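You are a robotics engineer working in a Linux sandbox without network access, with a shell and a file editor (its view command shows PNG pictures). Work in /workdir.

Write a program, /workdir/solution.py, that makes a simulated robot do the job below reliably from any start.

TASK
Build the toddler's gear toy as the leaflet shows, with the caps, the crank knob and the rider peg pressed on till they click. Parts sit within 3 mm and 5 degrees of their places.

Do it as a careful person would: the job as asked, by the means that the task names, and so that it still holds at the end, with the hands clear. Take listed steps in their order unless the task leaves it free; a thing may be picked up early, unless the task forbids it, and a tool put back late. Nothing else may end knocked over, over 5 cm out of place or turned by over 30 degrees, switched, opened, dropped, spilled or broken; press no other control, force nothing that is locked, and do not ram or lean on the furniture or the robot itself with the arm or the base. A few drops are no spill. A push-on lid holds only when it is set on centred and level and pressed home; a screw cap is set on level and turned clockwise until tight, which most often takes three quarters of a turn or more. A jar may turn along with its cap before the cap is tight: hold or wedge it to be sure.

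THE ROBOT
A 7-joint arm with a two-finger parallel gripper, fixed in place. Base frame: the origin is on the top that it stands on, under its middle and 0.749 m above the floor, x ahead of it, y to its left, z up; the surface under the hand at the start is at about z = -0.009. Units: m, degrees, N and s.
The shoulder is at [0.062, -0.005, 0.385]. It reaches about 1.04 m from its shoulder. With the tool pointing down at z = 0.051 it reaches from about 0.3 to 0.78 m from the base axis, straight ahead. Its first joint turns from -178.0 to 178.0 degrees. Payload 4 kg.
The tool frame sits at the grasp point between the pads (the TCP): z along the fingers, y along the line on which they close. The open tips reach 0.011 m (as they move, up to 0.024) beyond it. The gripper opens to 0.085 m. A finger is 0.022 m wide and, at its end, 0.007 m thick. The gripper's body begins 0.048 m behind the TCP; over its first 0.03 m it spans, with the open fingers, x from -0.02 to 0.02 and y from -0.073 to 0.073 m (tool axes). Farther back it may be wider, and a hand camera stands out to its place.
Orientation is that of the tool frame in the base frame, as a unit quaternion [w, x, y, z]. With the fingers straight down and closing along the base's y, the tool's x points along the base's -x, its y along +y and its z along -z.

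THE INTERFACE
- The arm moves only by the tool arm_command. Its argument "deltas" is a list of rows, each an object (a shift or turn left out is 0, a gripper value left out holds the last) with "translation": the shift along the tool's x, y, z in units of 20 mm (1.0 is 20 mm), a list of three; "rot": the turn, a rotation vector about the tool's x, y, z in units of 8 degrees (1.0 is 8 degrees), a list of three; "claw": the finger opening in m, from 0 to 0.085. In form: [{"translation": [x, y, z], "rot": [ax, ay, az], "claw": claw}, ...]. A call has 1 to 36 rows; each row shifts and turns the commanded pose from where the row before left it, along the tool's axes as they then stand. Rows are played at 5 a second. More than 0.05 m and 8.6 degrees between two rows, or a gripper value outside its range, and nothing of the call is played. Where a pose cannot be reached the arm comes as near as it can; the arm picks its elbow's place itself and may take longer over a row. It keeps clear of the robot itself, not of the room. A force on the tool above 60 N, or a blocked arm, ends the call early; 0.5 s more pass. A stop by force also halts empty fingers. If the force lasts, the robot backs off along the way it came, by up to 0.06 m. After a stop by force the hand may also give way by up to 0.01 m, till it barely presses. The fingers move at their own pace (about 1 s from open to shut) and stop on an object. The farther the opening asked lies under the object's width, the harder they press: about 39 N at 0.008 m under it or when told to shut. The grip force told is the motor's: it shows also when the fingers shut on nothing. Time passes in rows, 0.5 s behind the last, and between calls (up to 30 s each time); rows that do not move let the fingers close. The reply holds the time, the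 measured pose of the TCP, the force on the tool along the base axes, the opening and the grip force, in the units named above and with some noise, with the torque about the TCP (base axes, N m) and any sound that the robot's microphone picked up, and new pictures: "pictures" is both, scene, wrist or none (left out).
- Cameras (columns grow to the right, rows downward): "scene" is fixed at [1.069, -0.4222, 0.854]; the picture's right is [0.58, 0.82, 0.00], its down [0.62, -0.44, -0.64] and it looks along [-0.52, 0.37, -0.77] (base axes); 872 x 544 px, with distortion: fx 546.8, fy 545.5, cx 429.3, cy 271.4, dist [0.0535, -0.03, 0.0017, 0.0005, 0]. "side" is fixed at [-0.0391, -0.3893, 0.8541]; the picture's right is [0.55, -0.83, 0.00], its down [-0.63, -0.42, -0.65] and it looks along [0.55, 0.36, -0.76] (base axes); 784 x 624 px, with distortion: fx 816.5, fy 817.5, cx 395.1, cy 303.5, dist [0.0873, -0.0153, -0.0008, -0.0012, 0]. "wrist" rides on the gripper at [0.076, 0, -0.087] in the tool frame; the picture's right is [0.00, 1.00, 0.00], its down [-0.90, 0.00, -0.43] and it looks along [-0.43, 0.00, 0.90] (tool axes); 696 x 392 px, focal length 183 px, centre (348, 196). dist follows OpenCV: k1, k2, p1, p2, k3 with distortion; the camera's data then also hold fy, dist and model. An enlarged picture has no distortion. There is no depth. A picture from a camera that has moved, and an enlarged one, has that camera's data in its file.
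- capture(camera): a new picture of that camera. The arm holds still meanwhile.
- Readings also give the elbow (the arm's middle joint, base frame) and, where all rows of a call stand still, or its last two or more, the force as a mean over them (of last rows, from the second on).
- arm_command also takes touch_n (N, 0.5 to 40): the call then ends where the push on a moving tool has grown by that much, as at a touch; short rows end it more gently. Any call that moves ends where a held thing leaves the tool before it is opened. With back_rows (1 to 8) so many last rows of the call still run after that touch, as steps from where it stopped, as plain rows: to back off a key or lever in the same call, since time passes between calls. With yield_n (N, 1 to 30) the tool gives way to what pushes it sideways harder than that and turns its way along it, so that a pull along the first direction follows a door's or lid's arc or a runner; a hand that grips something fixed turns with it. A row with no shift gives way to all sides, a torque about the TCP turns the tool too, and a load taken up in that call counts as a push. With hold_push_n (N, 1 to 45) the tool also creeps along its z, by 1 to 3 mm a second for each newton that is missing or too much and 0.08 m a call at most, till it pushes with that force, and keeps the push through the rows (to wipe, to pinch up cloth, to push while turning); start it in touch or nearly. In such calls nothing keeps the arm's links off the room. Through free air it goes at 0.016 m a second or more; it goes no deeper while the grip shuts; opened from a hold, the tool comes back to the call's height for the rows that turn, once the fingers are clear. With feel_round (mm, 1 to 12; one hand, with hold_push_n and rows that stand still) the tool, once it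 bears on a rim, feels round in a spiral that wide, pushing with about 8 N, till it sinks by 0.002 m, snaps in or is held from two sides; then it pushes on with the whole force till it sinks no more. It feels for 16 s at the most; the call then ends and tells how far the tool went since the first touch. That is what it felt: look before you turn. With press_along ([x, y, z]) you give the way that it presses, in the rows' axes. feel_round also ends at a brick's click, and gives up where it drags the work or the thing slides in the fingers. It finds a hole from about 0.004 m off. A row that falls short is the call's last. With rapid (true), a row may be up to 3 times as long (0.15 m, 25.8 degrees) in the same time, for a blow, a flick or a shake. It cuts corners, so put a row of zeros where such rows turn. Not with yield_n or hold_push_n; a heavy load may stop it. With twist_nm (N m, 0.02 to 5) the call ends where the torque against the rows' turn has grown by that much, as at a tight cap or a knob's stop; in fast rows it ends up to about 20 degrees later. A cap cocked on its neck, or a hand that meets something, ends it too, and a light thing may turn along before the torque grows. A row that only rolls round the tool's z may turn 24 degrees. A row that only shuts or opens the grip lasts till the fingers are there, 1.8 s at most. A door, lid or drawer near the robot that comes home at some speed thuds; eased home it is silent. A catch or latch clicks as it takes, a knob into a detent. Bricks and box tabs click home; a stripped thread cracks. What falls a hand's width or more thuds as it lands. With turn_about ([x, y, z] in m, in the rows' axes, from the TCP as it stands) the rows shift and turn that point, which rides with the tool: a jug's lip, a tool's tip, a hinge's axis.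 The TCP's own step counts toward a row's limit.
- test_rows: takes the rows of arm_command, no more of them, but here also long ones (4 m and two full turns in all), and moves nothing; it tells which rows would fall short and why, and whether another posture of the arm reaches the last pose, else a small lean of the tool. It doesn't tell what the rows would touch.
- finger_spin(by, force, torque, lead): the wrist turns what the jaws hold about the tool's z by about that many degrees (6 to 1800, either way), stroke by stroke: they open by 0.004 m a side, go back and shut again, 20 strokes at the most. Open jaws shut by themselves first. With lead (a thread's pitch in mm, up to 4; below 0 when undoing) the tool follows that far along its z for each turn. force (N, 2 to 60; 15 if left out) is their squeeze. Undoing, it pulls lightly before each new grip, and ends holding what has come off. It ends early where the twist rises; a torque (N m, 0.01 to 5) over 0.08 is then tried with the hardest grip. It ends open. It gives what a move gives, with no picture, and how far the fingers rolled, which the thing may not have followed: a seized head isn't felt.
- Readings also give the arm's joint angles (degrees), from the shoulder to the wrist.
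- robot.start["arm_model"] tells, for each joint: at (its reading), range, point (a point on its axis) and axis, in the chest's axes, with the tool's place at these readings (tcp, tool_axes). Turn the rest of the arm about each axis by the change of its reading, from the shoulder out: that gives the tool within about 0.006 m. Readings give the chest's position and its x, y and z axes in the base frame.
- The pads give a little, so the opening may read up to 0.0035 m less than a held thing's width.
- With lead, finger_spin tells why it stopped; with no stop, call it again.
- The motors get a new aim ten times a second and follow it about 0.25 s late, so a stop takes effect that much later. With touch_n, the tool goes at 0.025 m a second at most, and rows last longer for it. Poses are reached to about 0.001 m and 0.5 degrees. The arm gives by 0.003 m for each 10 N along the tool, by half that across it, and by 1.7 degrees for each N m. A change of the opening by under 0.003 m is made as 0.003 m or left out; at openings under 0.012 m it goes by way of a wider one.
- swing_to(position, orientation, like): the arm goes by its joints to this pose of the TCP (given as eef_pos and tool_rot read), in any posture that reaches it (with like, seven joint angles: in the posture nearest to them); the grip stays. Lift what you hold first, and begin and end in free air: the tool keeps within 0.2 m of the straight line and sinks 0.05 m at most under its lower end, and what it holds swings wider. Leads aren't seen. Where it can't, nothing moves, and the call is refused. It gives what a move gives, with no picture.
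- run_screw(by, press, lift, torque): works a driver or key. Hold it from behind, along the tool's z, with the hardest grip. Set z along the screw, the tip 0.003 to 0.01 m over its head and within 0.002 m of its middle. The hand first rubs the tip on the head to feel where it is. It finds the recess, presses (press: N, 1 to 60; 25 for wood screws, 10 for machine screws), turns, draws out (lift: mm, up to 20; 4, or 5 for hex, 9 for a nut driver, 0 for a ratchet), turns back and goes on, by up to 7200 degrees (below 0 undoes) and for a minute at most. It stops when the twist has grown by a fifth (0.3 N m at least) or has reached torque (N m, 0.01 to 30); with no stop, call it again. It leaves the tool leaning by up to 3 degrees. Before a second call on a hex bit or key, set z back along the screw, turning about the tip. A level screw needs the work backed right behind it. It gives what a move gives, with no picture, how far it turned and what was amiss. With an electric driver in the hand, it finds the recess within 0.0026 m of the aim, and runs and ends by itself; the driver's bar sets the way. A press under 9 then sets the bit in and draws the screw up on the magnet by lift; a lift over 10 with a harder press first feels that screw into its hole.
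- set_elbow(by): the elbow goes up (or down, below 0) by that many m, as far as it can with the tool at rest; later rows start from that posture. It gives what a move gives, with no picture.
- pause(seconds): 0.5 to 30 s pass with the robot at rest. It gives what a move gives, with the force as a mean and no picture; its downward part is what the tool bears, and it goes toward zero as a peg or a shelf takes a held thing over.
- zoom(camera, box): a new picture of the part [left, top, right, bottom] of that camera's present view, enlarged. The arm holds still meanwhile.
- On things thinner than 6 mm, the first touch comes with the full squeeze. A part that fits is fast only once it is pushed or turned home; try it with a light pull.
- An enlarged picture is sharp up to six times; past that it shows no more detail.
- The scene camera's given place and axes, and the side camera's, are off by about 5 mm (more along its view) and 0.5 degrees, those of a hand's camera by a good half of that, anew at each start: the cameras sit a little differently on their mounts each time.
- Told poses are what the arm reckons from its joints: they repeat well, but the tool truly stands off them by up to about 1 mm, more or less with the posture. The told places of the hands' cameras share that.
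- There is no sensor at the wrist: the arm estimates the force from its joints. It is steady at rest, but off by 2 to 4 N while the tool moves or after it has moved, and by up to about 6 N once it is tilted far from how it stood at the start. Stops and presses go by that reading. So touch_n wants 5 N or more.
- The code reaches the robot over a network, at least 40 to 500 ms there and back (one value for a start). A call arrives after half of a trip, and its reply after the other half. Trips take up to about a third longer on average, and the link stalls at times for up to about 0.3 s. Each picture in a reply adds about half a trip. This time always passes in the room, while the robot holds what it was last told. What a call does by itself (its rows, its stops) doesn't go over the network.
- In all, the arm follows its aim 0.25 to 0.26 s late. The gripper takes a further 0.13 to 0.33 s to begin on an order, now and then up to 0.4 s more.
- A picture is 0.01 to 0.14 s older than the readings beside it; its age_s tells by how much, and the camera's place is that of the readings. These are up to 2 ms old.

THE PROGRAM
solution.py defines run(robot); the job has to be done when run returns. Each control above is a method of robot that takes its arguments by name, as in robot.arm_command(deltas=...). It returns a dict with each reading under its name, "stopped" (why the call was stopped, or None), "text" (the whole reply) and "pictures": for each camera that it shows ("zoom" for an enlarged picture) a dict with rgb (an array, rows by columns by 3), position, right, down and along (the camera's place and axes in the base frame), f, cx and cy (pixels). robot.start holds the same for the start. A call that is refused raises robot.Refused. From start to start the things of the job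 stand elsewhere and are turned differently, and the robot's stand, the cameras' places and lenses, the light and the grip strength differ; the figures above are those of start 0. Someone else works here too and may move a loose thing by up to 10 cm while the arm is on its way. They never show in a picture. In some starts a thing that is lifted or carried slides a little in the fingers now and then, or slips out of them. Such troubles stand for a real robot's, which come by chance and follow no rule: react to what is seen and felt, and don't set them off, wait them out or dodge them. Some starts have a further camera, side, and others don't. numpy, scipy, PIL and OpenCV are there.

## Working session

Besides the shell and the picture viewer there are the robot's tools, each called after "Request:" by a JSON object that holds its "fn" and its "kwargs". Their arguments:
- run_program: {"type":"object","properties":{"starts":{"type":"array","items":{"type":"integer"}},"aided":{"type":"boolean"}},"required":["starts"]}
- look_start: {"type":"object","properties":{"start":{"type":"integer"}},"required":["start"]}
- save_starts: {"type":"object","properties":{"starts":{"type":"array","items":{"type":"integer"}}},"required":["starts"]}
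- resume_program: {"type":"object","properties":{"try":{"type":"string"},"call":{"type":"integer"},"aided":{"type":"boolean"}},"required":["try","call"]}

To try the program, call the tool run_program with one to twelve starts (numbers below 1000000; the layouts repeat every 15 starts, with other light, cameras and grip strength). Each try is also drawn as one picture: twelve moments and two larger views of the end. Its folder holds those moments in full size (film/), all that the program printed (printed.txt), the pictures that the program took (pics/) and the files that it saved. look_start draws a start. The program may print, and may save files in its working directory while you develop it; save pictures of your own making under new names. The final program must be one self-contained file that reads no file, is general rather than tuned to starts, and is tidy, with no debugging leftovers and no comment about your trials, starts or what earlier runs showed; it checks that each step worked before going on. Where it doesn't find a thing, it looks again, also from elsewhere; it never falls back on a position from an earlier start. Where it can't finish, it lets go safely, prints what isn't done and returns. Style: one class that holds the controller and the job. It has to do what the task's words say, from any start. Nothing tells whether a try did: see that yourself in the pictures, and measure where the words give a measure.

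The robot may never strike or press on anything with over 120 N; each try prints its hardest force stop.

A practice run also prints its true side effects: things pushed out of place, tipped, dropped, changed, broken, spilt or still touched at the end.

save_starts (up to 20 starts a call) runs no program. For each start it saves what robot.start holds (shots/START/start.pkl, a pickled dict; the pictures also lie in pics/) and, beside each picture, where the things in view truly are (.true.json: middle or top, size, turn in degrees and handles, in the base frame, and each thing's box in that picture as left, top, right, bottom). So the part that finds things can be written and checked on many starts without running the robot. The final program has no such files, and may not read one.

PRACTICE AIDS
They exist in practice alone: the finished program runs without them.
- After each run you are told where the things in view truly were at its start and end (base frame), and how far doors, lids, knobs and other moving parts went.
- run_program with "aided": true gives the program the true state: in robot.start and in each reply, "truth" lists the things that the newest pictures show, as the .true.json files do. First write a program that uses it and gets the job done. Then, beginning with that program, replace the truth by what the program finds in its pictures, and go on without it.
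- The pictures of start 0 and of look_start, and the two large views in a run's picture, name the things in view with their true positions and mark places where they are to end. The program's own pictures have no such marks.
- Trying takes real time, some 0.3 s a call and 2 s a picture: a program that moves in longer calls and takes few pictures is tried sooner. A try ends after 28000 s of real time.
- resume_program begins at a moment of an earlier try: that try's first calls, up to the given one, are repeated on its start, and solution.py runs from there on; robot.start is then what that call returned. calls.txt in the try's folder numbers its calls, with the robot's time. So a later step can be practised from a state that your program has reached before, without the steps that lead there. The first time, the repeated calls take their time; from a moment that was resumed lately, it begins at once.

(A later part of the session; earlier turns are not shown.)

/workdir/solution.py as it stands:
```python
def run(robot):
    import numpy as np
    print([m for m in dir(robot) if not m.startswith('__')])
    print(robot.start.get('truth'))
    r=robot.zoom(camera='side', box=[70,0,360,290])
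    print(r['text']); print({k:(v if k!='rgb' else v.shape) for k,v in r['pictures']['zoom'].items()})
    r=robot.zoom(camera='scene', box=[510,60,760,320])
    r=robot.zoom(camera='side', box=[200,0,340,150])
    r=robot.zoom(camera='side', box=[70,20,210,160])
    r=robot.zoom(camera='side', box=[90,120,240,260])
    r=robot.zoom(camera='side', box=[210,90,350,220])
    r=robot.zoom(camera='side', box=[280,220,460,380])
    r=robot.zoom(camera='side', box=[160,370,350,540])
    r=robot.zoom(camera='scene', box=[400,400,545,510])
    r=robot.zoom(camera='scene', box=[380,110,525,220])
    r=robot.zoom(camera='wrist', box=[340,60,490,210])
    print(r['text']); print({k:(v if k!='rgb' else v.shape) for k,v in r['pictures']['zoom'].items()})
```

```bash
cd /workdir; python3 - <<'E'
import json,pickle,glob,numpy as np
np.set_printoptions(precision=3,suppress=True,linewidth=200)
for s in sorted(range(35),key=lambda s:(s%15,s)):
    d=pickle.load(open(f'shots/{s}/start.pkl','rb'))
    th={}
    for f in glob.glob(f'shots/{s}/pics/*.true.json'):
        for t in json.load(open(f))['things']:
            th[t['name']]=t
    p=d['pictures']
    print(s,th['gear board']['centre'],th['gear board']['yaw'],th['rider peg']['centre'][:2],d['eef_pos'],d['joint angles'],'side' in p,p['scene']['position'],p['scene']['f'],p['scene']['rgb'].shape[:2],p['wrist']['f'],p['wrist']['rgb'].shape[:2],'dist' in p['wrist'],d['chest position'][2])
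E
```

```text
0 [0.533, 0.035, 0.019] -13.0 [0.835, -0.222] [0.534, -0.0989, 0.3347] [19.3, 33.3, 51.8, 85.7, -26.7, 74.0, -144.7] True [ 1.069 -0.422  0.854] 546.8 (544, 872) 183.3 (392, 696) False 0.3849
15 [0.533, 0.035, 0.028] -13.0 [0.835, -0.222] [0.3187, 0.3379, 0.2888] [46.9, 23.3, -7.7, 100.4, 3.7, 56.6, 124.1] True [ 0.849 -0.502  0.948] 530.3 (544, 872) 183.3 (392, 696) False 0.3849
30 [0.533, 0.035, 0.02] -13.0 [0.835, -0.222] [0.5271, -0.1329, 0.3261] [13.8, 33.3, 49.2, 86.3, -25.9, 72.3, -141.3] True [ 1.016 -0.323  0.939] 535.3 (544, 872) 183.3 (392, 696) False 0.3849
1 [0.493, 0.267, 0.028] -127.0 [0.324, -0.145] [0.5436, 0.0123, 0.3135] [-30.3, 39.3, -55.5, 85.6, 33.2, 72.4, 150.9] True [0.284 0.919 0.909] 619.1 (544, 872) 183.3 (392, 696) False 0.385
16 [0.493, 0.267, 0.028] -127.0 [0.324, -0.145] [0.5418, 0.0483, 0.2632] [-28.0, 46.1, -60.5, 90.0, 42.2, 69.1, 139.3] True [0.475 1.072 0.742] 628.4 (544, 872) 183.3 (392, 696) False 0.3846
31 [0.493, 0.267, 0.023] -127.0 [0.324, -0.145] [0.5032, -0.0334, 0.3453] [-46.7, 44.3, -79.2, 89.7, 43.7, 82.6, 144.7] True [0.579 1.009 0.788] 582.3 (544, 872) 183.3 (392, 696) False 0.3848
2 [0.464, 0.263, 0.023] -125.0 [0.154, -0.016] [0.4845, 0.0817, 0.3414] [-25.4, 30.5, -56.0, 92.6, 26.4, 71.1, 144.4] True [0.401 1.083 1.2  ] 703.6 (544, 872) 183.3 (392, 696) False 0.3848
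17 [0.464, 0.263, 0.024] -125.0 [0.154, -0.016] [0.3445, 0.39, 0.3262] [49.6, 27.6, -6.3, 85.5, 3.2, 67.1, 123.5] True [0.571 1.312 0.96 ] 721.0 (544, 872) 183.3 (392, 696) False 0.3846
32 [0.465, 0.263, 0.026] -125.0 [0.154, -0.016] [0.4378, 0.2542, 0.2597] [20.5, 30.3, -19.7, 97.0, 12.0, 54.8, 135.2] True [0.369 0.848 0.937] 535.5 (544, 872) 183.3 (392, 696) False 0.3849
3 [0.454, 0.293, 0.026] 10.0 [0.673, 0.209] [0.4271, 0.1616, 0.2708] [-4.0, 26.8, -38.5, 105.9, 20.2, 54.2, 136.5] True [ 1.117 -0.019  0.866] 533.2 (544, 872) 183.3 (392, 696) False 0.3849
18 [0.454, 0.293, 0.026] 10.0 [0.673, 0.209] [0.4576, 0.2937, 0.3511] [29.7, 28.2, -10.7, 80.1, 5.3, 72.1, 139.2] True [ 1.113 -0.127  0.817] 667.0 (544, 872) 183.3 (392, 696) False 0.3846
33 [0.454, 0.293, 0.018] 10.0 [0.673, 0.209] [0.3344, 0.4283, 0.2469] [52.2, 36.0, -8.2, 87.1, 5.7, 57.3, 118.1] True [ 1.111 -0.185  0.774] 591.7 (544, 872) 183.3 (392, 696) False 0.3848
4 [0.485, -0.034, 0.027] -35.0 [0.532, -0.237] [0.4272, 0.3374, 0.304] [36.8, 31.1, -9.0, 84.3, 5.1, 65.0, 133.3] True [ 0.85  -0.564  0.814] 501.8 (544, 872) 183.3 (392, 696) False 0.3849
19 [0.485, -0.034, 0.021] -35.0 [0.531, -0.237] [0.3367, 0.2645, 0.3147] [37.4, 16.3, -7.7, 105.6, 2.5, 58.3, 133.8] True [ 0.617 -0.564  0.917] 534.6 (544, 872) 183.3 (392, 696) False 0.3849
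34 [0.485, -0.034, 0.026] -35.0 [0.531, -0.237] [0.4521, -0.3012, 0.3504] [-27.6, 27.9, 16.2, 80.8, -7.8, 72.4, -135.7] True [ 0.675 -0.792  0.67 ] 615.8 (544, 872) 183.3 (392, 696) False 0.3849
5 [0.499, -0.081, 0.024] -34.0 [0.586, -0.332] [0.5398, -0.0603, 0.2677] [20.8, 36.5, 45.6, 92.2, -28.4, 63.4, -147.8] True [ 0.664 -0.698  0.835] 573.6 (544, 872) 183.3 (392, 696) False 0.3849
20 [0.499, -0.081, 0.027] -34.0 [0.586, -0.332] [0.5365, -0.0875, 0.2647] [17.1, 36.6, 44.8, 92.3, -28.2, 63.0, -144.8] True [ 0.784 -0.737  0.765] 705.6 (544, 872) 183.3 (392, 696) False 0.3848
6 [0.368, -0.159, 0.027] -57.0 [0.593, -0.143] [0.5551, -0.0543, 0.319] [22.8, 35.5, 49.6, 84.5, -27.7, 72.6, -150.2] True [ 0.457 -0.689  0.892] 538.6 (544, 872) 183.3 (392, 696) False 0.3848
21 [0.368, -0.159, 0.024] -57.0 [0.593, -0.143] [0.5036, 0.0926, 0.3036] [-20.3, 34.4, -50.8, 92.8, 28.4, 66.5, 142.9] True [ 0.41  -0.872  0.705] 595.4 (544, 872) 183.3 (392, 696) False 0.3847
7 [0.428, 0.244, 0.027] -124.0 [0.488, -0.012] [0.5421, 0.0405, 0.2702] [-29.4, 46.1, -61.8, 89.6, 42.4, 70.3, 140.2] True [0.391 1.281 0.966] 715.9 (544, 872) 183.3 (392, 696) False 0.385
22 [0.428, 0.244, 0.019] -124.0 [0.488, -0.012] [0.3494, 0.4159, 0.3136] [48.8, 31.7, -10.2, 81.5, 5.8, 67.4, 120.3] True [0.673 0.936 0.78 ] 489.8 (544, 872) 183.3 (392, 696) False 0.3849
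8 [0.235, -0.226, 0.024] -89.0 [0.399, -0.278] [0.0642, -0.5211, 0.2471] [-87.6, 36.9, 3.6, 84.6, -2.6, 58.6, -88.1] True [ 0.634 -0.43   0.918] 581.8 (544, 872) 183.3 (392, 696) False 0.3847
23 [0.235, -0.227, 0.022] -89.0 [0.399, -0.278] [0.3887, -0.3795, 0.2482] [-46.8, 34.7, 3.9, 88.7, -2.7, 56.7, -128.4] True [-0.114 -0.623  0.921] 565.0 (544, 872) 183.3 (392, 696) False 0.385
9 [0.403, 0.0, 0.027] -35.0 [0.609, 0.064] [0.4937, -0.2261, 0.2948] [-10.9, 31.3, 26.4, 88.1, -14.8, 64.2, -139.5] True [-0.342  0.864  0.811] 721.0 (544, 872) 183.3 (392, 696) False 0.3848
24 [0.403, 0.0, 0.022] -35.0 [0.609, 0.064] [0.4878, -0.2394, 0.3124] [-12.7, 30.2, 26.5, 86.3, -14.2, 66.8, -138.4] True [ 0.926 -0.191  0.968] 516.9 (544, 872) 183.3 (392, 696) False 0.3849
10 [0.496, 0.201, 0.026] -7.0 [0.797, 0.033] [0.5436, -0.0043, 0.2811] [-32.3, 42.1, -55.5, 88.6, 36.3, 68.8, 150.1] True [ 1.075 -0.249  0.744] 496.2 (544, 872) 183.3 (392, 696) False 0.3847
25 [0.496, 0.201, 0.026] -7.0 [0.797, 0.033] [0.2591, 0.4777, 0.2712] [63.1, 35.2, -7.0, 83.3, 4.6, 61.7, 109.1] True [-0.219  0.417  0.731] 507.6 (544, 872) 183.3 (392, 696) False 0.3848
11 [0.401, -0.118, 0.02] -168.0 [0.174, -0.042] [0.526, -0.1375, 0.3439] [14.2, 32.7, 51.2, 84.4, -25.9, 75.3, -140.9] True [0.755 0.417 0.854] 615.7 (544, 872) 183.3 (392, 696) False 0.3847
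26 [0.401, -0.118, 0.023] -168.0 [0.174, -0.042] [0.3586, -0.258, 0.2384] [-34.5, 23.9, 8.7, 111.0, -4.9, 45.4, -134.1] True [0.828 0.526 1.209] 721.0 (544, 872) 183.3 (392, 696) False 0.3848
12 [0.338, 0.382, 0.025] -94.0 [0.335, 0.035] [0.2619, 0.4724, 0.2636] [63.2, 35.3, -5.9, 84.5, 3.9, 60.5, 110.1] True [-0.158  1.091  1.117] 721.0 (544, 872) 183.3 (392, 696) False 0.3847
27 [0.338, 0.382, 0.02] -94.0 [0.335, 0.035] [0.5433, -0.009, 0.3237] [40.8, 49.1, 83.7, 87.6, -48.9, 86.8, -136.7] True [-0.121  1.29   1.507] 721.0 (544, 872) 183.3 (392, 696) False 0.3847
13 [0.462, -0.134, 0.026] -55.0 [0.655, -0.499] [0.3179, -0.3934, 0.3332] [-54.2, 25.3, 4.0, 87.5, -1.9, 67.2, -121.4] True [ 0.371 -0.833  0.778] 627.0 (544, 872) 183.3 (392, 696) False 0.3849
28 [0.462, -0.134, 0.022] -55.0 [0.655, -0.499] [0.5401, -0.0599, 0.3008] [24.7, 36.1, 53.1, 89.4, -30.2, 69.8, -146.2] True [ 0.474 -0.889  0.686] 527.0 (544, 872) 183.3 (392, 696) False 0.3848
14 [0.566, 0.139, 0.018] -138.0 [0.439, -0.272] [0.3588, -0.2187, 0.2338] [-22.1, 22.3, 18.7, 116.0, -10.3, 43.1, -133.0] True [0.541 0.742 0.91 ] 593.3 (544, 872) 183.3 (392, 696) False 0.385
29 [0.566, 0.139, 0.02] -138.0 [0.439, -0.272] [0.2847, 0.3772, 0.267] [52.9, 26.7, -8.8, 99.8, 4.9, 53.9, 116.4] True [0.599 0.785 0.866] 572.7 (544, 872) 183.3 (392, 696) False 0.3848
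```

```bash
mkdir -p /workdir/dev; cd /workdir/dev; cat > base0.py <<'E'
import time, pickle
import numpy as np, cv2
from scipy.spatial.transform import Rotation as Rot
np.set_printoptions(precision=4,suppress=True,linewidth=200)
def unit(v):
    v=np.asarray(v,float); return v/np.linalg.norm(v,axis=-1,keepdims=True)
def tool(yaw,tilt=0.):
    """camera side (tool x) toward yaw; tilt>0 raises the camera side"""
    return (Rot.from_euler('z',yaw,degrees=True)*Rot.from_euler('y',-tilt,degrees=True)).as_matrix()@np.diag([1.,-1,-1])
class B:
    def __init__(s,robot):
        s.robot=robot; s.r=robot.start
        m=robot.start['arm_model']; ch=np.array(robot.start['chest position'])
        s.q0=np.array(m['at']); s.lim=np.array(m['range']); s.P=np.array(m['point'])+ch; s.A=unit(m['axis'])
        s.p0=np.array(m['tcp'])+ch; s.R0=np.array(m['tool_axes']).T
        s.log=[]
    def fk(s,q):
        R=np.eye(3); t=np.zeros(3); P=[];A=[]
        for i in range(7):
            P.append(R@s.P[i]+t); A.append(R@s.A[i])
            Ri=Rot.from_rotvec(s.A[i]*np.radians(q[i]-s.q0[i])).as_matrix()
            t=t+R@(s.P[i]-Ri@s.P[i]); R=R@Ri
        return R@s.p0+t,R@s.R0,np.array(P),np.array(A)
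    def ik(s,p,R):
        best=None
        for j7 in (0,120,-120):
            q=np.array([np.degrees(np.arctan2(p[1],p[0]-.06)),50,0,70,0,50,j7],float)
            for it in range(80):
                pp,RR,P,A=s.fk(q)
                e=np.r_[p-pp,.3*Rot.from_matrix(R@RR.T).as_rotvec()]
                J=np.c_[np.cross(A,pp-P),.3*A].T; J[:,2]=0
                d=np.degrees(J.T@np.linalg.solve(J@J.T+1e-4*np.eye(6),e))
                q=np.clip(q+d*min(1,20/max(abs(d).max(),1e-9)),s.lim[:,0],s.lim[:,1])
            if np.linalg.norm(e)<1e-3: return q
    @property
    def p(s): return np.array(s.r['eef_pos'])
    @property
    def R(s):
        w,x,y,z=s.r['tool_rot']; return Rot.from_quat([x,y,z,w]).as_matrix()
    def show(s,tag):
        r=s.r
        extra=[l for l in r['text'].split('\n') if l.split(':')[0] not in('time','eef_pos','tool_rot','wrist_force','moment','opening','grip_force','joint angles','elbow','chest position','chest axes','truth')]
        print(tag,'t',r['time'],r['eef_pos'],'F',r['wrist_force'],'M',r['moment'],'o',r['opening'],r['grip_force'],r['joint angles'],r['stopped'],extra)
    def swing(s,p,R):
        p=np.array(p,float); q=s.ik(p,R); x,y,z,w=Rot.from_matrix(R).as_quat()
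        s.r=s.robot.swing_to(position=list(map(float,p)),orientation=[w,x,y,z],like=list(map(float,q)))
        s.show('swing'); print('   want',p,q.round(1),'rot err',np.degrees(Rot.from_matrix(R@s.R.T).as_rotvec()).round(2))
    def move(s,p,R=None,step=.02,claw=None,still=0,**kw):
        R=s.R if R is None else R
        p=np.array(p,float); p0,R0=s.p,s.R
        rv=Rot.from_matrix(R0.T@R).as_rotvec()
        n=int(max(1,np.ceil(np.linalg.norm(p-p0)/step),np.ceil(np.degrees(np.linalg.norm(rv))/8)))
        rows=[]
        for i in range(n):
            Ri=R0@Rot.from_rotvec(rv*i/n).as_matrix()
            rows.append(dict(translation=list(Ri.T@(p-p0)/n/.02),rot=list(np.degrees(rv)/n/8)))
        if claw is not None: rows[0]['claw']=claw
        rows+=[{}]*still
        s.r=s.robot.arm_command(deltas=rows,**kw); s.show('move'); print('   want',p,'rot err',np.degrees(Rot.from_matrix(R@s.R.T).as_rotvec()).round(2))
    def grip(s,w):
        s.r=s.robot.arm_command(deltas=[dict(claw=w),{},{}]); s.show('grip')
    def cam(s,name):
        c=dict(s.robot.start['pictures'][name]) if name in s.robot.start.get('pictures',{}) else None
        return c
    def zoom(s,name,p,size):
        if name=='wrist':
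            R=s.R; c=dict(position=s.p+R@[.076,0,-.087],right=R@[0,1,0],down=R@[-.902,0,-.431],along=R@[-.431,0,.902],f=183.3,cx=348,cy=196); W,H=696,392
        else:
            c=s.cam(name); H,W=c['rgb'].shape[:2]
        d=np.array(p)-c['position']; z=d@c['along']
        u=c['cx']+c['f']*(d@c['right'])/z; v=c['cy']+c['f']*(d@c['down'])/z
        h=min(max(c['f']*size/z,H/6),H); w=h*W/H
        u=np.clip(u,w/2,W-w/2); v=np.clip(v,h/2,H-h/2)
        r=s.robot.zoom(camera=name,box=[int(u-w/2),int(v-h/2),int(u+w/2),int(v+h/2)])
        print('zoom',name,r['text'][:80],list(r.keys()) if not s.log else ''); s.log.append((name,s.r['eef_pos'],s.r['tool_rot'],s.r['opening']))
        return r['pictures']['zoom']
    def truth(s,name):
        return [t for t in s.robot.start['truth'] if t['name']==name]
E
cat > e1.py <<'E'
def run(robot):
    b=B(robot)
    b.swing([.5,-.05,.25],tool(-35+90))
    b.zoom('scene',b.p+[0,0,.1],.3); b.zoom('side',b.p+[0,0,.1],.3)
    # leaflet
    b.swing([.68,.16,.22],tool(77,50))
    robot.capture(camera='wrist')
    b.zoom('wrist',[.68,.235,.04],.14)
    b.zoom('wrist',[.50,.32,.12],.16)
    # board
    b.swing([.50,.04,.13],tool(-13))
    robot.capture(camera='wrist')
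    b.zoom('wrist',[.533,.035,.03],.26)
    b.swing([.533,.0,.10],tool(77))
    b.zoom('wrist',[.533,.035,.03],.16)
    b.zoom('wrist',[.525,.035,.03],.05)
    b.swing([.533,.07,.10],tool(-103))
    b.zoom('wrist',[.533,.035,.03],.16)
    b.zoom('wrist',[.525,.035,.03],.05)
    for t,yaw,tilt in zip(b.truth('toy gear'),[20,-20,40,-8,0,0],[0,0,0,20,45,20]):
        c=np.array(t['centre'])
        b.swing(b.p*[1,1,0]+[0,0,.15],b.R)
        b.swing(c+[0,0,.08]+(unit(c)*.03 if tilt==0 else 0),tool(yaw,tilt))
        b.zoom('wrist',c,t['size'][0]*1.15)
    b.zoom('scene',b.p+[0,0,.1],.4)
    c=np.array(b.truth('rider peg')[0]['centre'])
    b.swing(c+[0,0,.06],tool(-15,45)); b.zoom('wrist',c,.07)
    c=np.array(b.truth('peg cap')[4]['centre'])
    b.swing(c+[0,0,.06],tool(-15,0)); b.zoom('wrist',c,.04)
    b.move(c+[0,0,.022]); b.grip(0); b.move(c+[0,0,.06]); b.zoom('wrist',b.p,.08)
    b.zoom('scene',b.p,.1);b.zoom('side',b.p,.1)
    b.move(c+[0,0,.015],touch_n=6,still=0); b.r=robot.pause(seconds=1); b.show('pause'); b.grip(.05); b.move(c+[0,0,.15])
    c=np.array(b.truth('crank knob')[0]['centre'])
    b.swing(c+[0,0,.12],tool(60,0)); b.move(c+[0,0,.05]); b.zoom('wrist',c,.07)
    b.swing(c+[0.05,0.05,.2],tool(60,0)); robot.capture(camera='wrist')
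    pickle.dump(b.log,open('log.pkl','wb'))
E
cat base0.py e1.py > ../solution.py
```

```text
(no output)
```

Request:
{"fn": "run_program", "kwargs": {"starts": [0], "aided": true}}

```text
start 0: the program ran to its end; ended at 95 s after 54 calls; force stops 0; side effects: none; picture: runs/004_start0/film.png
truly, at the start (base frame, m): gear board middle [0.533, 0.035, 0.019], turned -13.0 degrees; toy gear middle [0.298, 0.085, 0.003], turned -109.0 degrees; toy gear middle [0.27, -0.074, 0.003], turned 121.0 degrees; toy gear middle [0.342, 0.244, 0.003], turned 17.0 degrees; toy gear middle [0.77, -0.096, 0.003], turned 5.0 degrees; toy gear middle [0.936, -0.027, 0.003], turned 66.0 degrees; toy gear middle [0.778, 0.016, 0.003], turned -15.0 degrees; peg cap middle [0.493, -0.137, 0.0], turned 161.0 degrees; peg cap middle [0.589, 0.154, 0.0], turned 35.0 degrees; peg cap middle [0.402, -0.087, 0.0], turned 126.0 degrees; peg cap middle [0.459, 0.193, 0.0], turned 51.0 degrees; peg cap middle [0.546, -0.183, 0.0], turned -156.0 degrees; peg cap middle [0.781, 0.149, 0.0], turned -46.0 degrees; crank knob middle [0.176, 0.271, 0.002], turned 122.0 degrees; rider peg middle [0.835, -0.222, 0.003], turned -42.0 degrees
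truly, at the end (base frame, m): gear board middle [0.533, 0.035, 0.019], turned -13.0 degrees; toy gear middle [0.298, 0.085, 0.003], turned -109.0 degrees; toy gear middle [0.27, -0.074, 0.003], turned 121.0 degrees; toy gear middle [0.342, 0.244, 0.003], turned 17.0 degrees; toy gear middle [0.77, -0.096, 0.003], turned 5.0 degrees; toy gear middle [0.936, -0.027, 0.003], turned 66.0 degrees; toy gear middle [0.778, 0.016, 0.003], turned -15.0 degrees; peg cap middle [0.493, -0.137, 0.0], turned 161.0 degrees; peg cap middle [0.589, 0.154, 0.0], turned 35.0 degrees; peg cap middle [0.402, -0.087, 0.0], turned 126.0 degrees; peg cap middle [0.459, 0.193, 0.0], turned 51.0 degrees; peg cap middle [0.546, -0.183, 0.0], turned -156.0 degrees; peg cap middle [0.781, 0.149, 0.0], turned -46.0 degrees; crank knob middle [0.176, 0.271, 0.002], turned 122.0 degrees; rider peg middle [0.835, -0.222, 0.003], turned -42.0 degrees; leaflet middle [0.613, 0.377, 0.124], turned -10.0 degrees
 about the tool's z of: [230.0, -220.0]"]
move t 77.6 [0.5458, -0.1828, 0.0595] F [-0.7, 0.1, -0.2] M [0.07, -0.16, -0.05] o 0.0228 38.7 [-20.8, 54.5, 0.1, 91.4, -0.3, 34.1, 5.8] None ["joints allow a turn about the tool's z of: [230.0, -220.0]"]
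   want [ 0.546 -0.183  0.06 ] rot err [0. 0. 0.]
zoom wrist 2.96 times; it has an f, cx and cy of its own 
zoom scene 5.99 times; it has an f, cx and cy of its own 
zoom side 6.01 times; it has an f, cx and cy of its own 
move t 80.4 [0.5468, -0.1831, 0.0214] F [-1.0, 0.3, 2.2] M [0.03, -0.12, -0.01] o 0.0228 38.9 [-20.8, 58.9, 0.1, 90.7, -0.4, 30.3, 5.9] stopped in row 3: the force on the tool changed by as much as was asked; the commanded pose now lies on the row's line, as far along as the tool got ["joints allow a turn about the tool's z of: [230.0, -220.0]", "stopped in row 3: the force on the tool changed by as much as was asked; the commanded pose now lies on the row's line, as far along as the tool got"]
   want [ 0.546 -0.183  0.015] rot err [0. 0. 0.]
pause t 82.0 [0.5468, -0.183, 0.0214] F [-0.9, 0.2, 1.8] M [0.03, -0.13, -0.01] o 0.0228 38.5 [-20.8, 58.9, 0.1, 90.7, -0.4, 30.3, 5.9] None ['mean force: [-0.87, 0.17, 1.76]']
grip t 83.7 [0.5463, -0.1828, 0.0213] F [-1.0, -0.6, -0.4] M [0.1, -0.14, 0.18] o 0.0496 0.2 [-20.8, 58.9, 0.1, 90.8, -0.4, 30.2, 5.9] None ['mean force: [-0.9, -0.35, -0.08]', "joints allow a turn about the tool's z of: [230.0, -220.0]"]
move t 85.7 [0.5461, -0.183, 0.1505] F [-0.6, 0.7, -1.4] M [-0.03, -0.11, -0.07] o 0.0496 0.1 [-20.7, 44.9, 0.1, 90.3, -0.3, 44.6, 5.8] None ["joints allow a turn about the tool's z of: [230.0, -210.0]"]
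   want [ 0.546 -0.183  0.15 ] rot err [0.02 0.11 0.  ]
swing t 90.3 [0.1755, 0.2713, 0.122] F [-0.5, 0.9, 0.2] M [-0.06, -0.12, 0.05] o 0.0496 0.0 [66.1, 32.8, -1.0, 135.1, 3.3, 11.9, -10.4] None []
   want [0.176 0.271 0.122] [ 66.5  32.8   0.  134.9  -0.   12.3  -6.5] rot err [-0.11  0.2   0.25]
move t 91.7 [0.1759, 0.2704, 0.0517] F [0.0, 1.0, 1.0] M [-0.17, 0.0, -0.04] o 0.0496 0.1 [66.9, 46.3, 0.3, 135.5, 3.8, -1.8, -10.2] None ["joints allow a turn about the tool's z of: [250.0, -270.0]"]
   want [0.176 0.271 0.052] rot err [ 0.21 -0.14 -0.51]
zoom wrist 4.77 times; it has an f, cx and cy of its own 
swing t 94.5 [0.226, 0.3215, 0.2026] F [-0.7, 1.0, -0.5] M [-0.14, -0.05, -0.07] o 0.0496 0.2 [61.6, 24.9, -1.2, 119.2, 1.1, 35.8, -3.4] None []
   want [0.226 0.321 0.202] [ 62.4  25.    0.  119.3   0.   35.8  -2.4] rot err [-0.06  0.1  -0.26]
```

```bash
cd /workdir; d=$(ls -d runs/* | tail -1); echo $d; cut -c1-330 $d/printed.txt; ls $d/pics | grep png
```

```text
runs/004_start0
swing t 11.1 [0.4999, -0.0502, 0.2498] F [-1.0, 0.8, 1.0] M [-0.18, -0.19, 0.04] o 0.0852 0.0 [-7.4, 28.2, -1.1, 100.6, 0.7, 51.4, 61.0] None []
   want [ 0.5  -0.05  0.25] [ -6.7  28.    0.  100.7   0.   51.2  61.7] rot err [ 0.05 -0.1  -0.03]
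zoom scene 2.74 times; it has an f, cx and cy of its own ['stopped', 'text', '2.74 times; it has an f, cx and cy of its own', 'truth', 'pictures']
zoom side 2.05 times; it has an f, cx and cy of its own 
swing t 15.2 [0.68, 0.1604, 0.2193] F [1.2, 1.3, -0.7] M [-0.27, 0.01, -0.27] o 0.0852 0.0 [-7.6, 54.0, -0.8, 78.9, -60.6, 60.0, 123.0] None []
   want [0.68 0.16 0.22] [ -7.3  54.    0.   78.8 -61.2  60.5 123. ] rot err [ 0.1   0.19 -0.18]
zoom wrist 4.64 times; it has an f, cx and cy of its own 
zoom wrist 3.32 times; it has an f, cx and cy of its own 
swing t 23.4 [0.5004, 0.04, 0.1301] F [-0.8, 0.4, 0.0] M [0.01, -0.14, -0.07] o 0.0852 0.0 [5.1, 40.5, 0.0, 107.1, 0.2, 32.4, -18.2] None []
   want [0.5  0.04 0.13] [  5.   40.5   0.  107.1   0.   32.4 -18. ] rot err [ 0.13  0.1  -0.14]
zoom wrist 1.54 times; it has an f, cx and cy of its own 
swing t 29.1 [0.5326, 0.0004, 0.1] F [-0.5, -0.2, 0.5] M [-0.04, -0.03, -0.08] o 0.0852 0.0 [-1.0, 46.4, -1.4, 101.3, 2.3, 32.3, 75.0] None []
   want [0.533 0.    0.1  ] [ -0.2  46.4   0.  101.2   0.   32.4  77.2] rot err [ 0.09  0.07 -0.02]
zoom wrist 2.13 times; it has an f, cx and cy of its own 
zoom wrist 6.00 times; it has an f, cx and cy of its own 
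swing t 39.4 [0.5332, 0.0695, 0.0997] F [-0.2, -0.1, 0.6] M [-0.04, -0.03, 0.04] o 0.0852 0.0 [9.5, 46.8, 2.0, 100.2, -2.5, 33.1, -109.0] None []
   want [0.533 0.07  0.1  ] [   8.2   46.8    0.   100.1    0.    33.1 -111.2] rot err [ 0.    0.   -0.02]
zoom wrist 2.13 times; it has an f, cx and cy of its own 
zoom wrist 6.00 times; it has an f, cx and cy of its own 
swing t 40.7 [0.5338, 0.0693, 0.15] F [-1.0, 0.5, 0.3] M [0.02, -0.17, -0.04] o 0.0852 0.0 [9.9, 41.2, 2.7, 99.0, -2.7, 39.8, -108.9] None []
   want [0.5332 0.0695 0.15  ] [   8.2   41.3    0.    99.     0.    39.7 -111.2] rot err [0. 0. 0.]
swing t 47.0 [0.3267, 0.0931, 0.0837] F [-0.2, -1.0, 0.2] M [0.1, -0.09, -0.06] o 0.0852 0.1 [19.1, 40.0, 0.0, 137.8, 2.1, 2.2, -1.4] None []
   want [0.3268 0.0932 0.0833] [ 19.   40.1   0.  137.8  -0.    2.1   1.1] rot err [0.11 0.02 0.3 ]
zoom wrist 3.44 times; it has an f, cx and cy of its own 
swing t 48.9 [0.3269, 0.0935, 0.1501] F [-1.4, 2.2, 1.7] M [-0.29, -0.19, -0.12] o 0.0852 0.1 [18.3, 26.9, -1.0, 136.0, 1.8, 17.0, -1.2] None []
   want [0.3267 0.0931 0.15  ] [ 19.1  26.9   0.  136.    0.4  17.    0.3] rot err [0. 0. 0.]
swing t 51.3 [0.2991, -0.0821, 0.0833] F [-0.6, 0.0, -0.1] M [0.04, -0.08, -0.06] o 0.0852 0.0 [-19.3, 40.1, -0.1, 143.5, -2.0, -3.9, 1.3] None []
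   want [ 0.2989 -0.0819  0.0833] [-19.3  40.2   0.  143.2   0.   -3.4  -0.8] rot err [ 0.15  0.21 -0.08]
zoom wrist 5.94 times; it has an f, cx and cy of its own 
swing t 53.0 [0.2989, -0.0823, 0.1503] F [-0.7, -0.7, -0.7] M [0.1, -0.11, -0.12] o 0.0852 0.1 [-18.3, 25.2, 1.2, 141.6, -1.8, 13.0, 1.2] None []
   want [ 0.2991 -0.0821  0.15  ] [-19.2  25.3   0.  141.5   0.3  13.   -1.1] rot err [0. 0. 0.]
swing t 56.4 [0.3666, 0.2621, 0.0832] F [-1.2, -1.1, 0.8] M [0.14, -0.2, -0.04] o 0.0852 0.1 [40.0, 44.1, -0.6, 115.2, 1.2, 20.8, -1.4] None []
   want [0.3664 0.2614 0.0832] [ 40.3  44.1   0.  115.4  -0.   20.5  -0.3] rot err [ 0.04 -0.11 -0.24]
zoom wrist 4.45 times; it has an f, cx and cy of its own 
swing t 57.9 [0.3662, 0.262, 0.1499] F [-0.5, 0.5, 0.3] M [-0.01, -0.08, -0.03] o 0.0852 0.1 [39.7, 35.1, -1.0, 114.0, 1.2, 30.8, -1.4] None []
   want [0.3666 0.2621 0.15  ] [ 40.3  35.1   0.  113.9  -0.1  31.1   0. ] rot err [-0.04  0.11  0.11]
swing t 60.8 [0.7701, -0.0962, 0.0828] F [-0.6, 0.3, 0.6] M [-0.05, 0.01, 0.06] o 0.0852 0.0 [-7.4, 62.5, 0.9, 68.3, -1.5, 29.3, 0.9] None []
   want [ 0.77  -0.096  0.083] [-7.8 62.4  0.  68.5  0.1 29.1 -0.3] rot err [-0.03 -0.15  0.03]
zoom wrist 5.70 times; it has an f, cx and cy of its own 
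swing t 62.0 [0.7698, -0.0964, 0.1501] F [-0.5, 0.8, -0.2] M [-0.15, -0.21, 0.1] o 0.0852 0.1 [-7.3, 56.4, 1.1, 67.8, -1.3, 35.8, 0.7] None []
   want [ 0.7701 -0.0962  0.15  ] [-7.8 56.5  0.  67.5  0.1 36.1 -0.3] rot err [ 0.14  0.12 -0.09]
swing t 64.3 [0.9356, -0.0268, 0.0829] F [-0.9, 0.6, 0.5] M [-0.15, -0.07, 0.14] o 0.0852 0.0 [-2.9, 75.3, -1.3, 52.0, -6.3, 7.7, 9.1] None []
   want [ 0.936 -0.027  0.083] [ -2.5  75.3   0.   51.8 -12.6   8.1  14.2] rot err [ 0.15  0.03 -0.06]
zoom wrist 4.94 times; it has an f, cx and cy of its own 
swing t 65.5 [0.9359, -0.0266, 0.1502] F [0.0, 1.6, 0.0] M [-0.39, -0.12, -0.05] o 0.0852 0.1 [-2.5, 68.7, -0.4, 53.8, -6.4, 12.5, 8.3] None []
   want [ 0.9356 -0.0268  0.15  ] [-2.4 68.7  0.  53.8 -7.6 12.6  9.3] rot err [0. 0. 0.]
swing t 67.3 [0.7777, 0.0159, 0.0828] F [0.3, -0.1, 0.6] M [0.01, 0.01, -0.03] o 0.0852 0.1 [1.6, 62.6, 0.4, 68.2, 0.5, 29.2, -2.0] None []
   want [0.778 0.016 0.083] [ 1.4 62.6  0.  68.   0.9 29.4 -2.1] rot err [-0.02  0.15  0.11]
zoom wrist 3.76 times; it has an f, cx and cy of its own 
zoom scene 2.08 times; it has an f, cx and cy of its own 
swing t 70.2 [0.8349, -0.2225, 0.063] F [-1.9, 0.9, 1.3] M [-0.23, 0.06, 0.26] o 0.0852 0.0 [-16.5, 69.7, -0.2, 72.3, 6.1, -6.9, -4.9] None []
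   want [ 0.835 -0.222  0.063] [-16.5  69.8   0.   72.4   8.4  -7.3  -7.3] rot err [ 0.11 -0.21 -0.02]
zoom wrist 5.12 times; it has an f, cx and cy of its own 
swing t 73.1 [0.5456, -0.1832, 0.0604] F [-0.5, 0.2, 0.1] M [-0.09, -0.11, 0.0] o 0.0852 0.0 [-20.9, 54.3, 0.0, 91.5, -0.3, 34.0, 5.9] None []
   want [ 0.546 -0.183  0.06 ] [-20.8  54.5   0.   91.3   0.   34.2   5.8] rot err [-0.08  0.24  0.17]
zoom wrist 5.94 times; it has an f, cx and cy of its own 
move t 74.2 [0.5459, -0.1829, 0.0212] F [-0.1, 1.4, 1.4] M [-0.23, -0.03, 0.04] o 0.0852 0.1 [-20.8, 58.9, 0.1, 90.8, -0.3, 30.3, 5.9] None ["joints allow a turn about the tool's z of: [230.0, -220.0]"]
   want [ 0.546 -0.183  0.022] rot err [-0.02 -0.11 -0.  ]
grip t 76.6 [0.5462, -0.1832, 0.0217] F [-1.3, -0.2, 0.2] M [0.05, -0.2, -0.02] o 0.0228 39.0 [-20.8, 58.9, 0.1, 90.8, -0.3, 30.3, 5.9] None ['mean force: [-1.03, -0.01, 0.32]', "joints allow a turn about the tool's z of: [230.0, -220.0]"]
move t 77.6 [0.5458, -0.1828, 0.0595] F [-0.7, 0.1, -0.2] M [0.07, -0.16, -0.05] o 0.0228 38.7 [-20.8, 54.5, 0.1, 91.4, -0.3, 34.1, 5.8] None ["joints allow a turn about the tool's z of: [230.0, -220.0]"]
   want [ 0.546 -0.183  0.06 ] rot err [0. 0. 0.]
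zoom wrist 2.96 times; it has an f, cx and cy of its own 
zoom scene 5.99 times; it has an f, cx and cy of its own 
zoom side 6.01 times; it has an f, cx and cy of its own 
move t 80.4 [0.5468, -0.1831, 0.0214] F [-1.0, 0.3, 2.2] M [0.03, -0.12, -0.01] o 0.0228 38.9 [-20.8, 58.9, 0.1, 90.7, -0.4, 30.3, 5.9] stopped in row 3: the force on the tool changed by as much as was asked; the commanded pose now lies on the row's line, as far along as the tool got ["joints allow a turn about the tool's z of: 
   want [ 0.546 -0.183  0.015] rot err [0. 0. 0.]
pause t 82.0 [0.5468, -0.183, 0.0214] F [-0.9, 0.2, 1.8] M [0.03, -0.13, -0.01] o 0.0228 38.5 [-20.8, 58.9, 0.1, 90.7, -0.4, 30.3, 5.9] None ['mean force: [-0.87, 0.17, 1.76]']
grip t 83.7 [0.5463, -0.1828, 0.0213] F [-1.0, -0.6, -0.4] M [0.1, -0.14, 0.18] o 0.0496 0.2 [-20.8, 58.9, 0.1, 90.8, -0.4, 30.2, 5.9] None ['mean force: [-0.9, -0.35, -0.08]', "joints allow a turn about the tool's z of: [230.0, -220.0]"]
move t 85.7 [0.5461, -0.183, 0.1505] F [-0.6, 0.7, -1.4] M [-0.03, -0.11, -0.07] o 0.0496 0.1 [-20.7, 44.9, 0.1, 90.3, -0.3, 44.6, 5.8] None ["joints allow a turn about the tool's z of: [230.0, -210.0]"]
   want [ 0.546 -0.183  0.15 ] rot err [0.02 0.11 0.  ]
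swing t 90.3 [0.1755, 0.2713, 0.122] F [-0.5, 0.9, 0.2] M [-0.06, -0.12, 0.05] o 0.0496 0.0 [66.1, 32.8, -1.0, 135.1, 3.3, 11.9, -10.4] None []
   want [0.176 0.271 0.122] [ 66.5  32.8   0.  134.9  -0.   12.3  -6.5] rot err [-0.11  0.2   0.25]
move t 91.7 [0.1759, 0.2704, 0.0517] F [0.0, 1.0, 1.0] M [-0.17, 0.0, -0.04] o 0.0496 0.1 [66.9, 46.3, 0.3, 135.5, 3.8, -1.8, -10.2] None ["joints allow a turn about the tool's z of: [250.0, -270.0]"]
   want [0.176 0.271 0.052] rot err [ 0.21 -0.14 -0.51]
zoom wrist 4.77 times; it has an f, cx and cy of its own 
swing t 94.5 [0.226, 0.3215, 0.2026] F [-0.7, 1.0, -0.5] M [-0.14, -0.05, -0.07] o 0.0496 0.2 [61.6, 24.9, -1.2, 119.2, 1.1, 35.8, -3.4] None []
   want [0.226 0.321 0.202] [ 62.4  25.    0.  119.3   0.   35.8  -2.4] rot err [-0.06  0.1  -0.26]
000_scene.png
000_side.png
000_wrist.png
003_zoom.png
004_zoom.png
006_wrist.png
007_zoom.png
008_zoom.png
011_wrist.png
012_zoom.png
015_zoom.png
016_zoom.png
019_zoom.png
020_zoom.png
024_zoom.png
027_zoom.png
031_zoom.png
035_zoom.png
038_zoom.png
042_zoom.png
043_zoom.png
045_zoom.png
048_zoom.png
052_zoom.png
053_zoom.png
054_zoom.png
064_zoom.png
066_wrist.png
```

```bash
cd /workdir; cat > dev/mont.py <<'E'
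#!/usr/bin/env python3
import sys,glob
from PIL import Image,ImageDraw
d=sys.argv[1]; cols=int(sys.argv[2]); sc=float(sys.argv[3]); ims=[]
for a in sys.argv[4:]:
    fs=[a] if a.endswith('.png') or a.endswith('.jpg') else sorted(glob.glob(f'{d}/pics/{int(a):03d}_*.png'))
    for f in fs:
        im=Image.open(f).convert('RGB'); im=im.resize((int(im.width*sc),int(im.height*sc)),Image.LANCZOS); ImageDraw.Draw(im).text((3,3),a.split('/')[-1],fill=(0,255,255)); ims.append(im)
w=max(i.width for i in ims); h=max(i.height for i in ims)
o=Image.new('RGB',(w*cols,h*((len(ims)+cols-1)//cols)))
for k,i in enumerate(ims): o.paste(i,(w*(k%cols),h*(k//cols)))
o.save('/workdir/tmp/m.png')
E
chmod +x dev/mont.py; d=runs/004_start0; dev/mont.py $d 2 1 7 8 12 15 16 24; cp tmp/m.png tmp/m1.png; dev/mont.py $d 2 1 38 42 45 48 52 64; cp tmp/m.png tmp/m2.png;  dev/mont.py $d 2 .85 3 4 43 53 54 66
```

```text
(no output)
```

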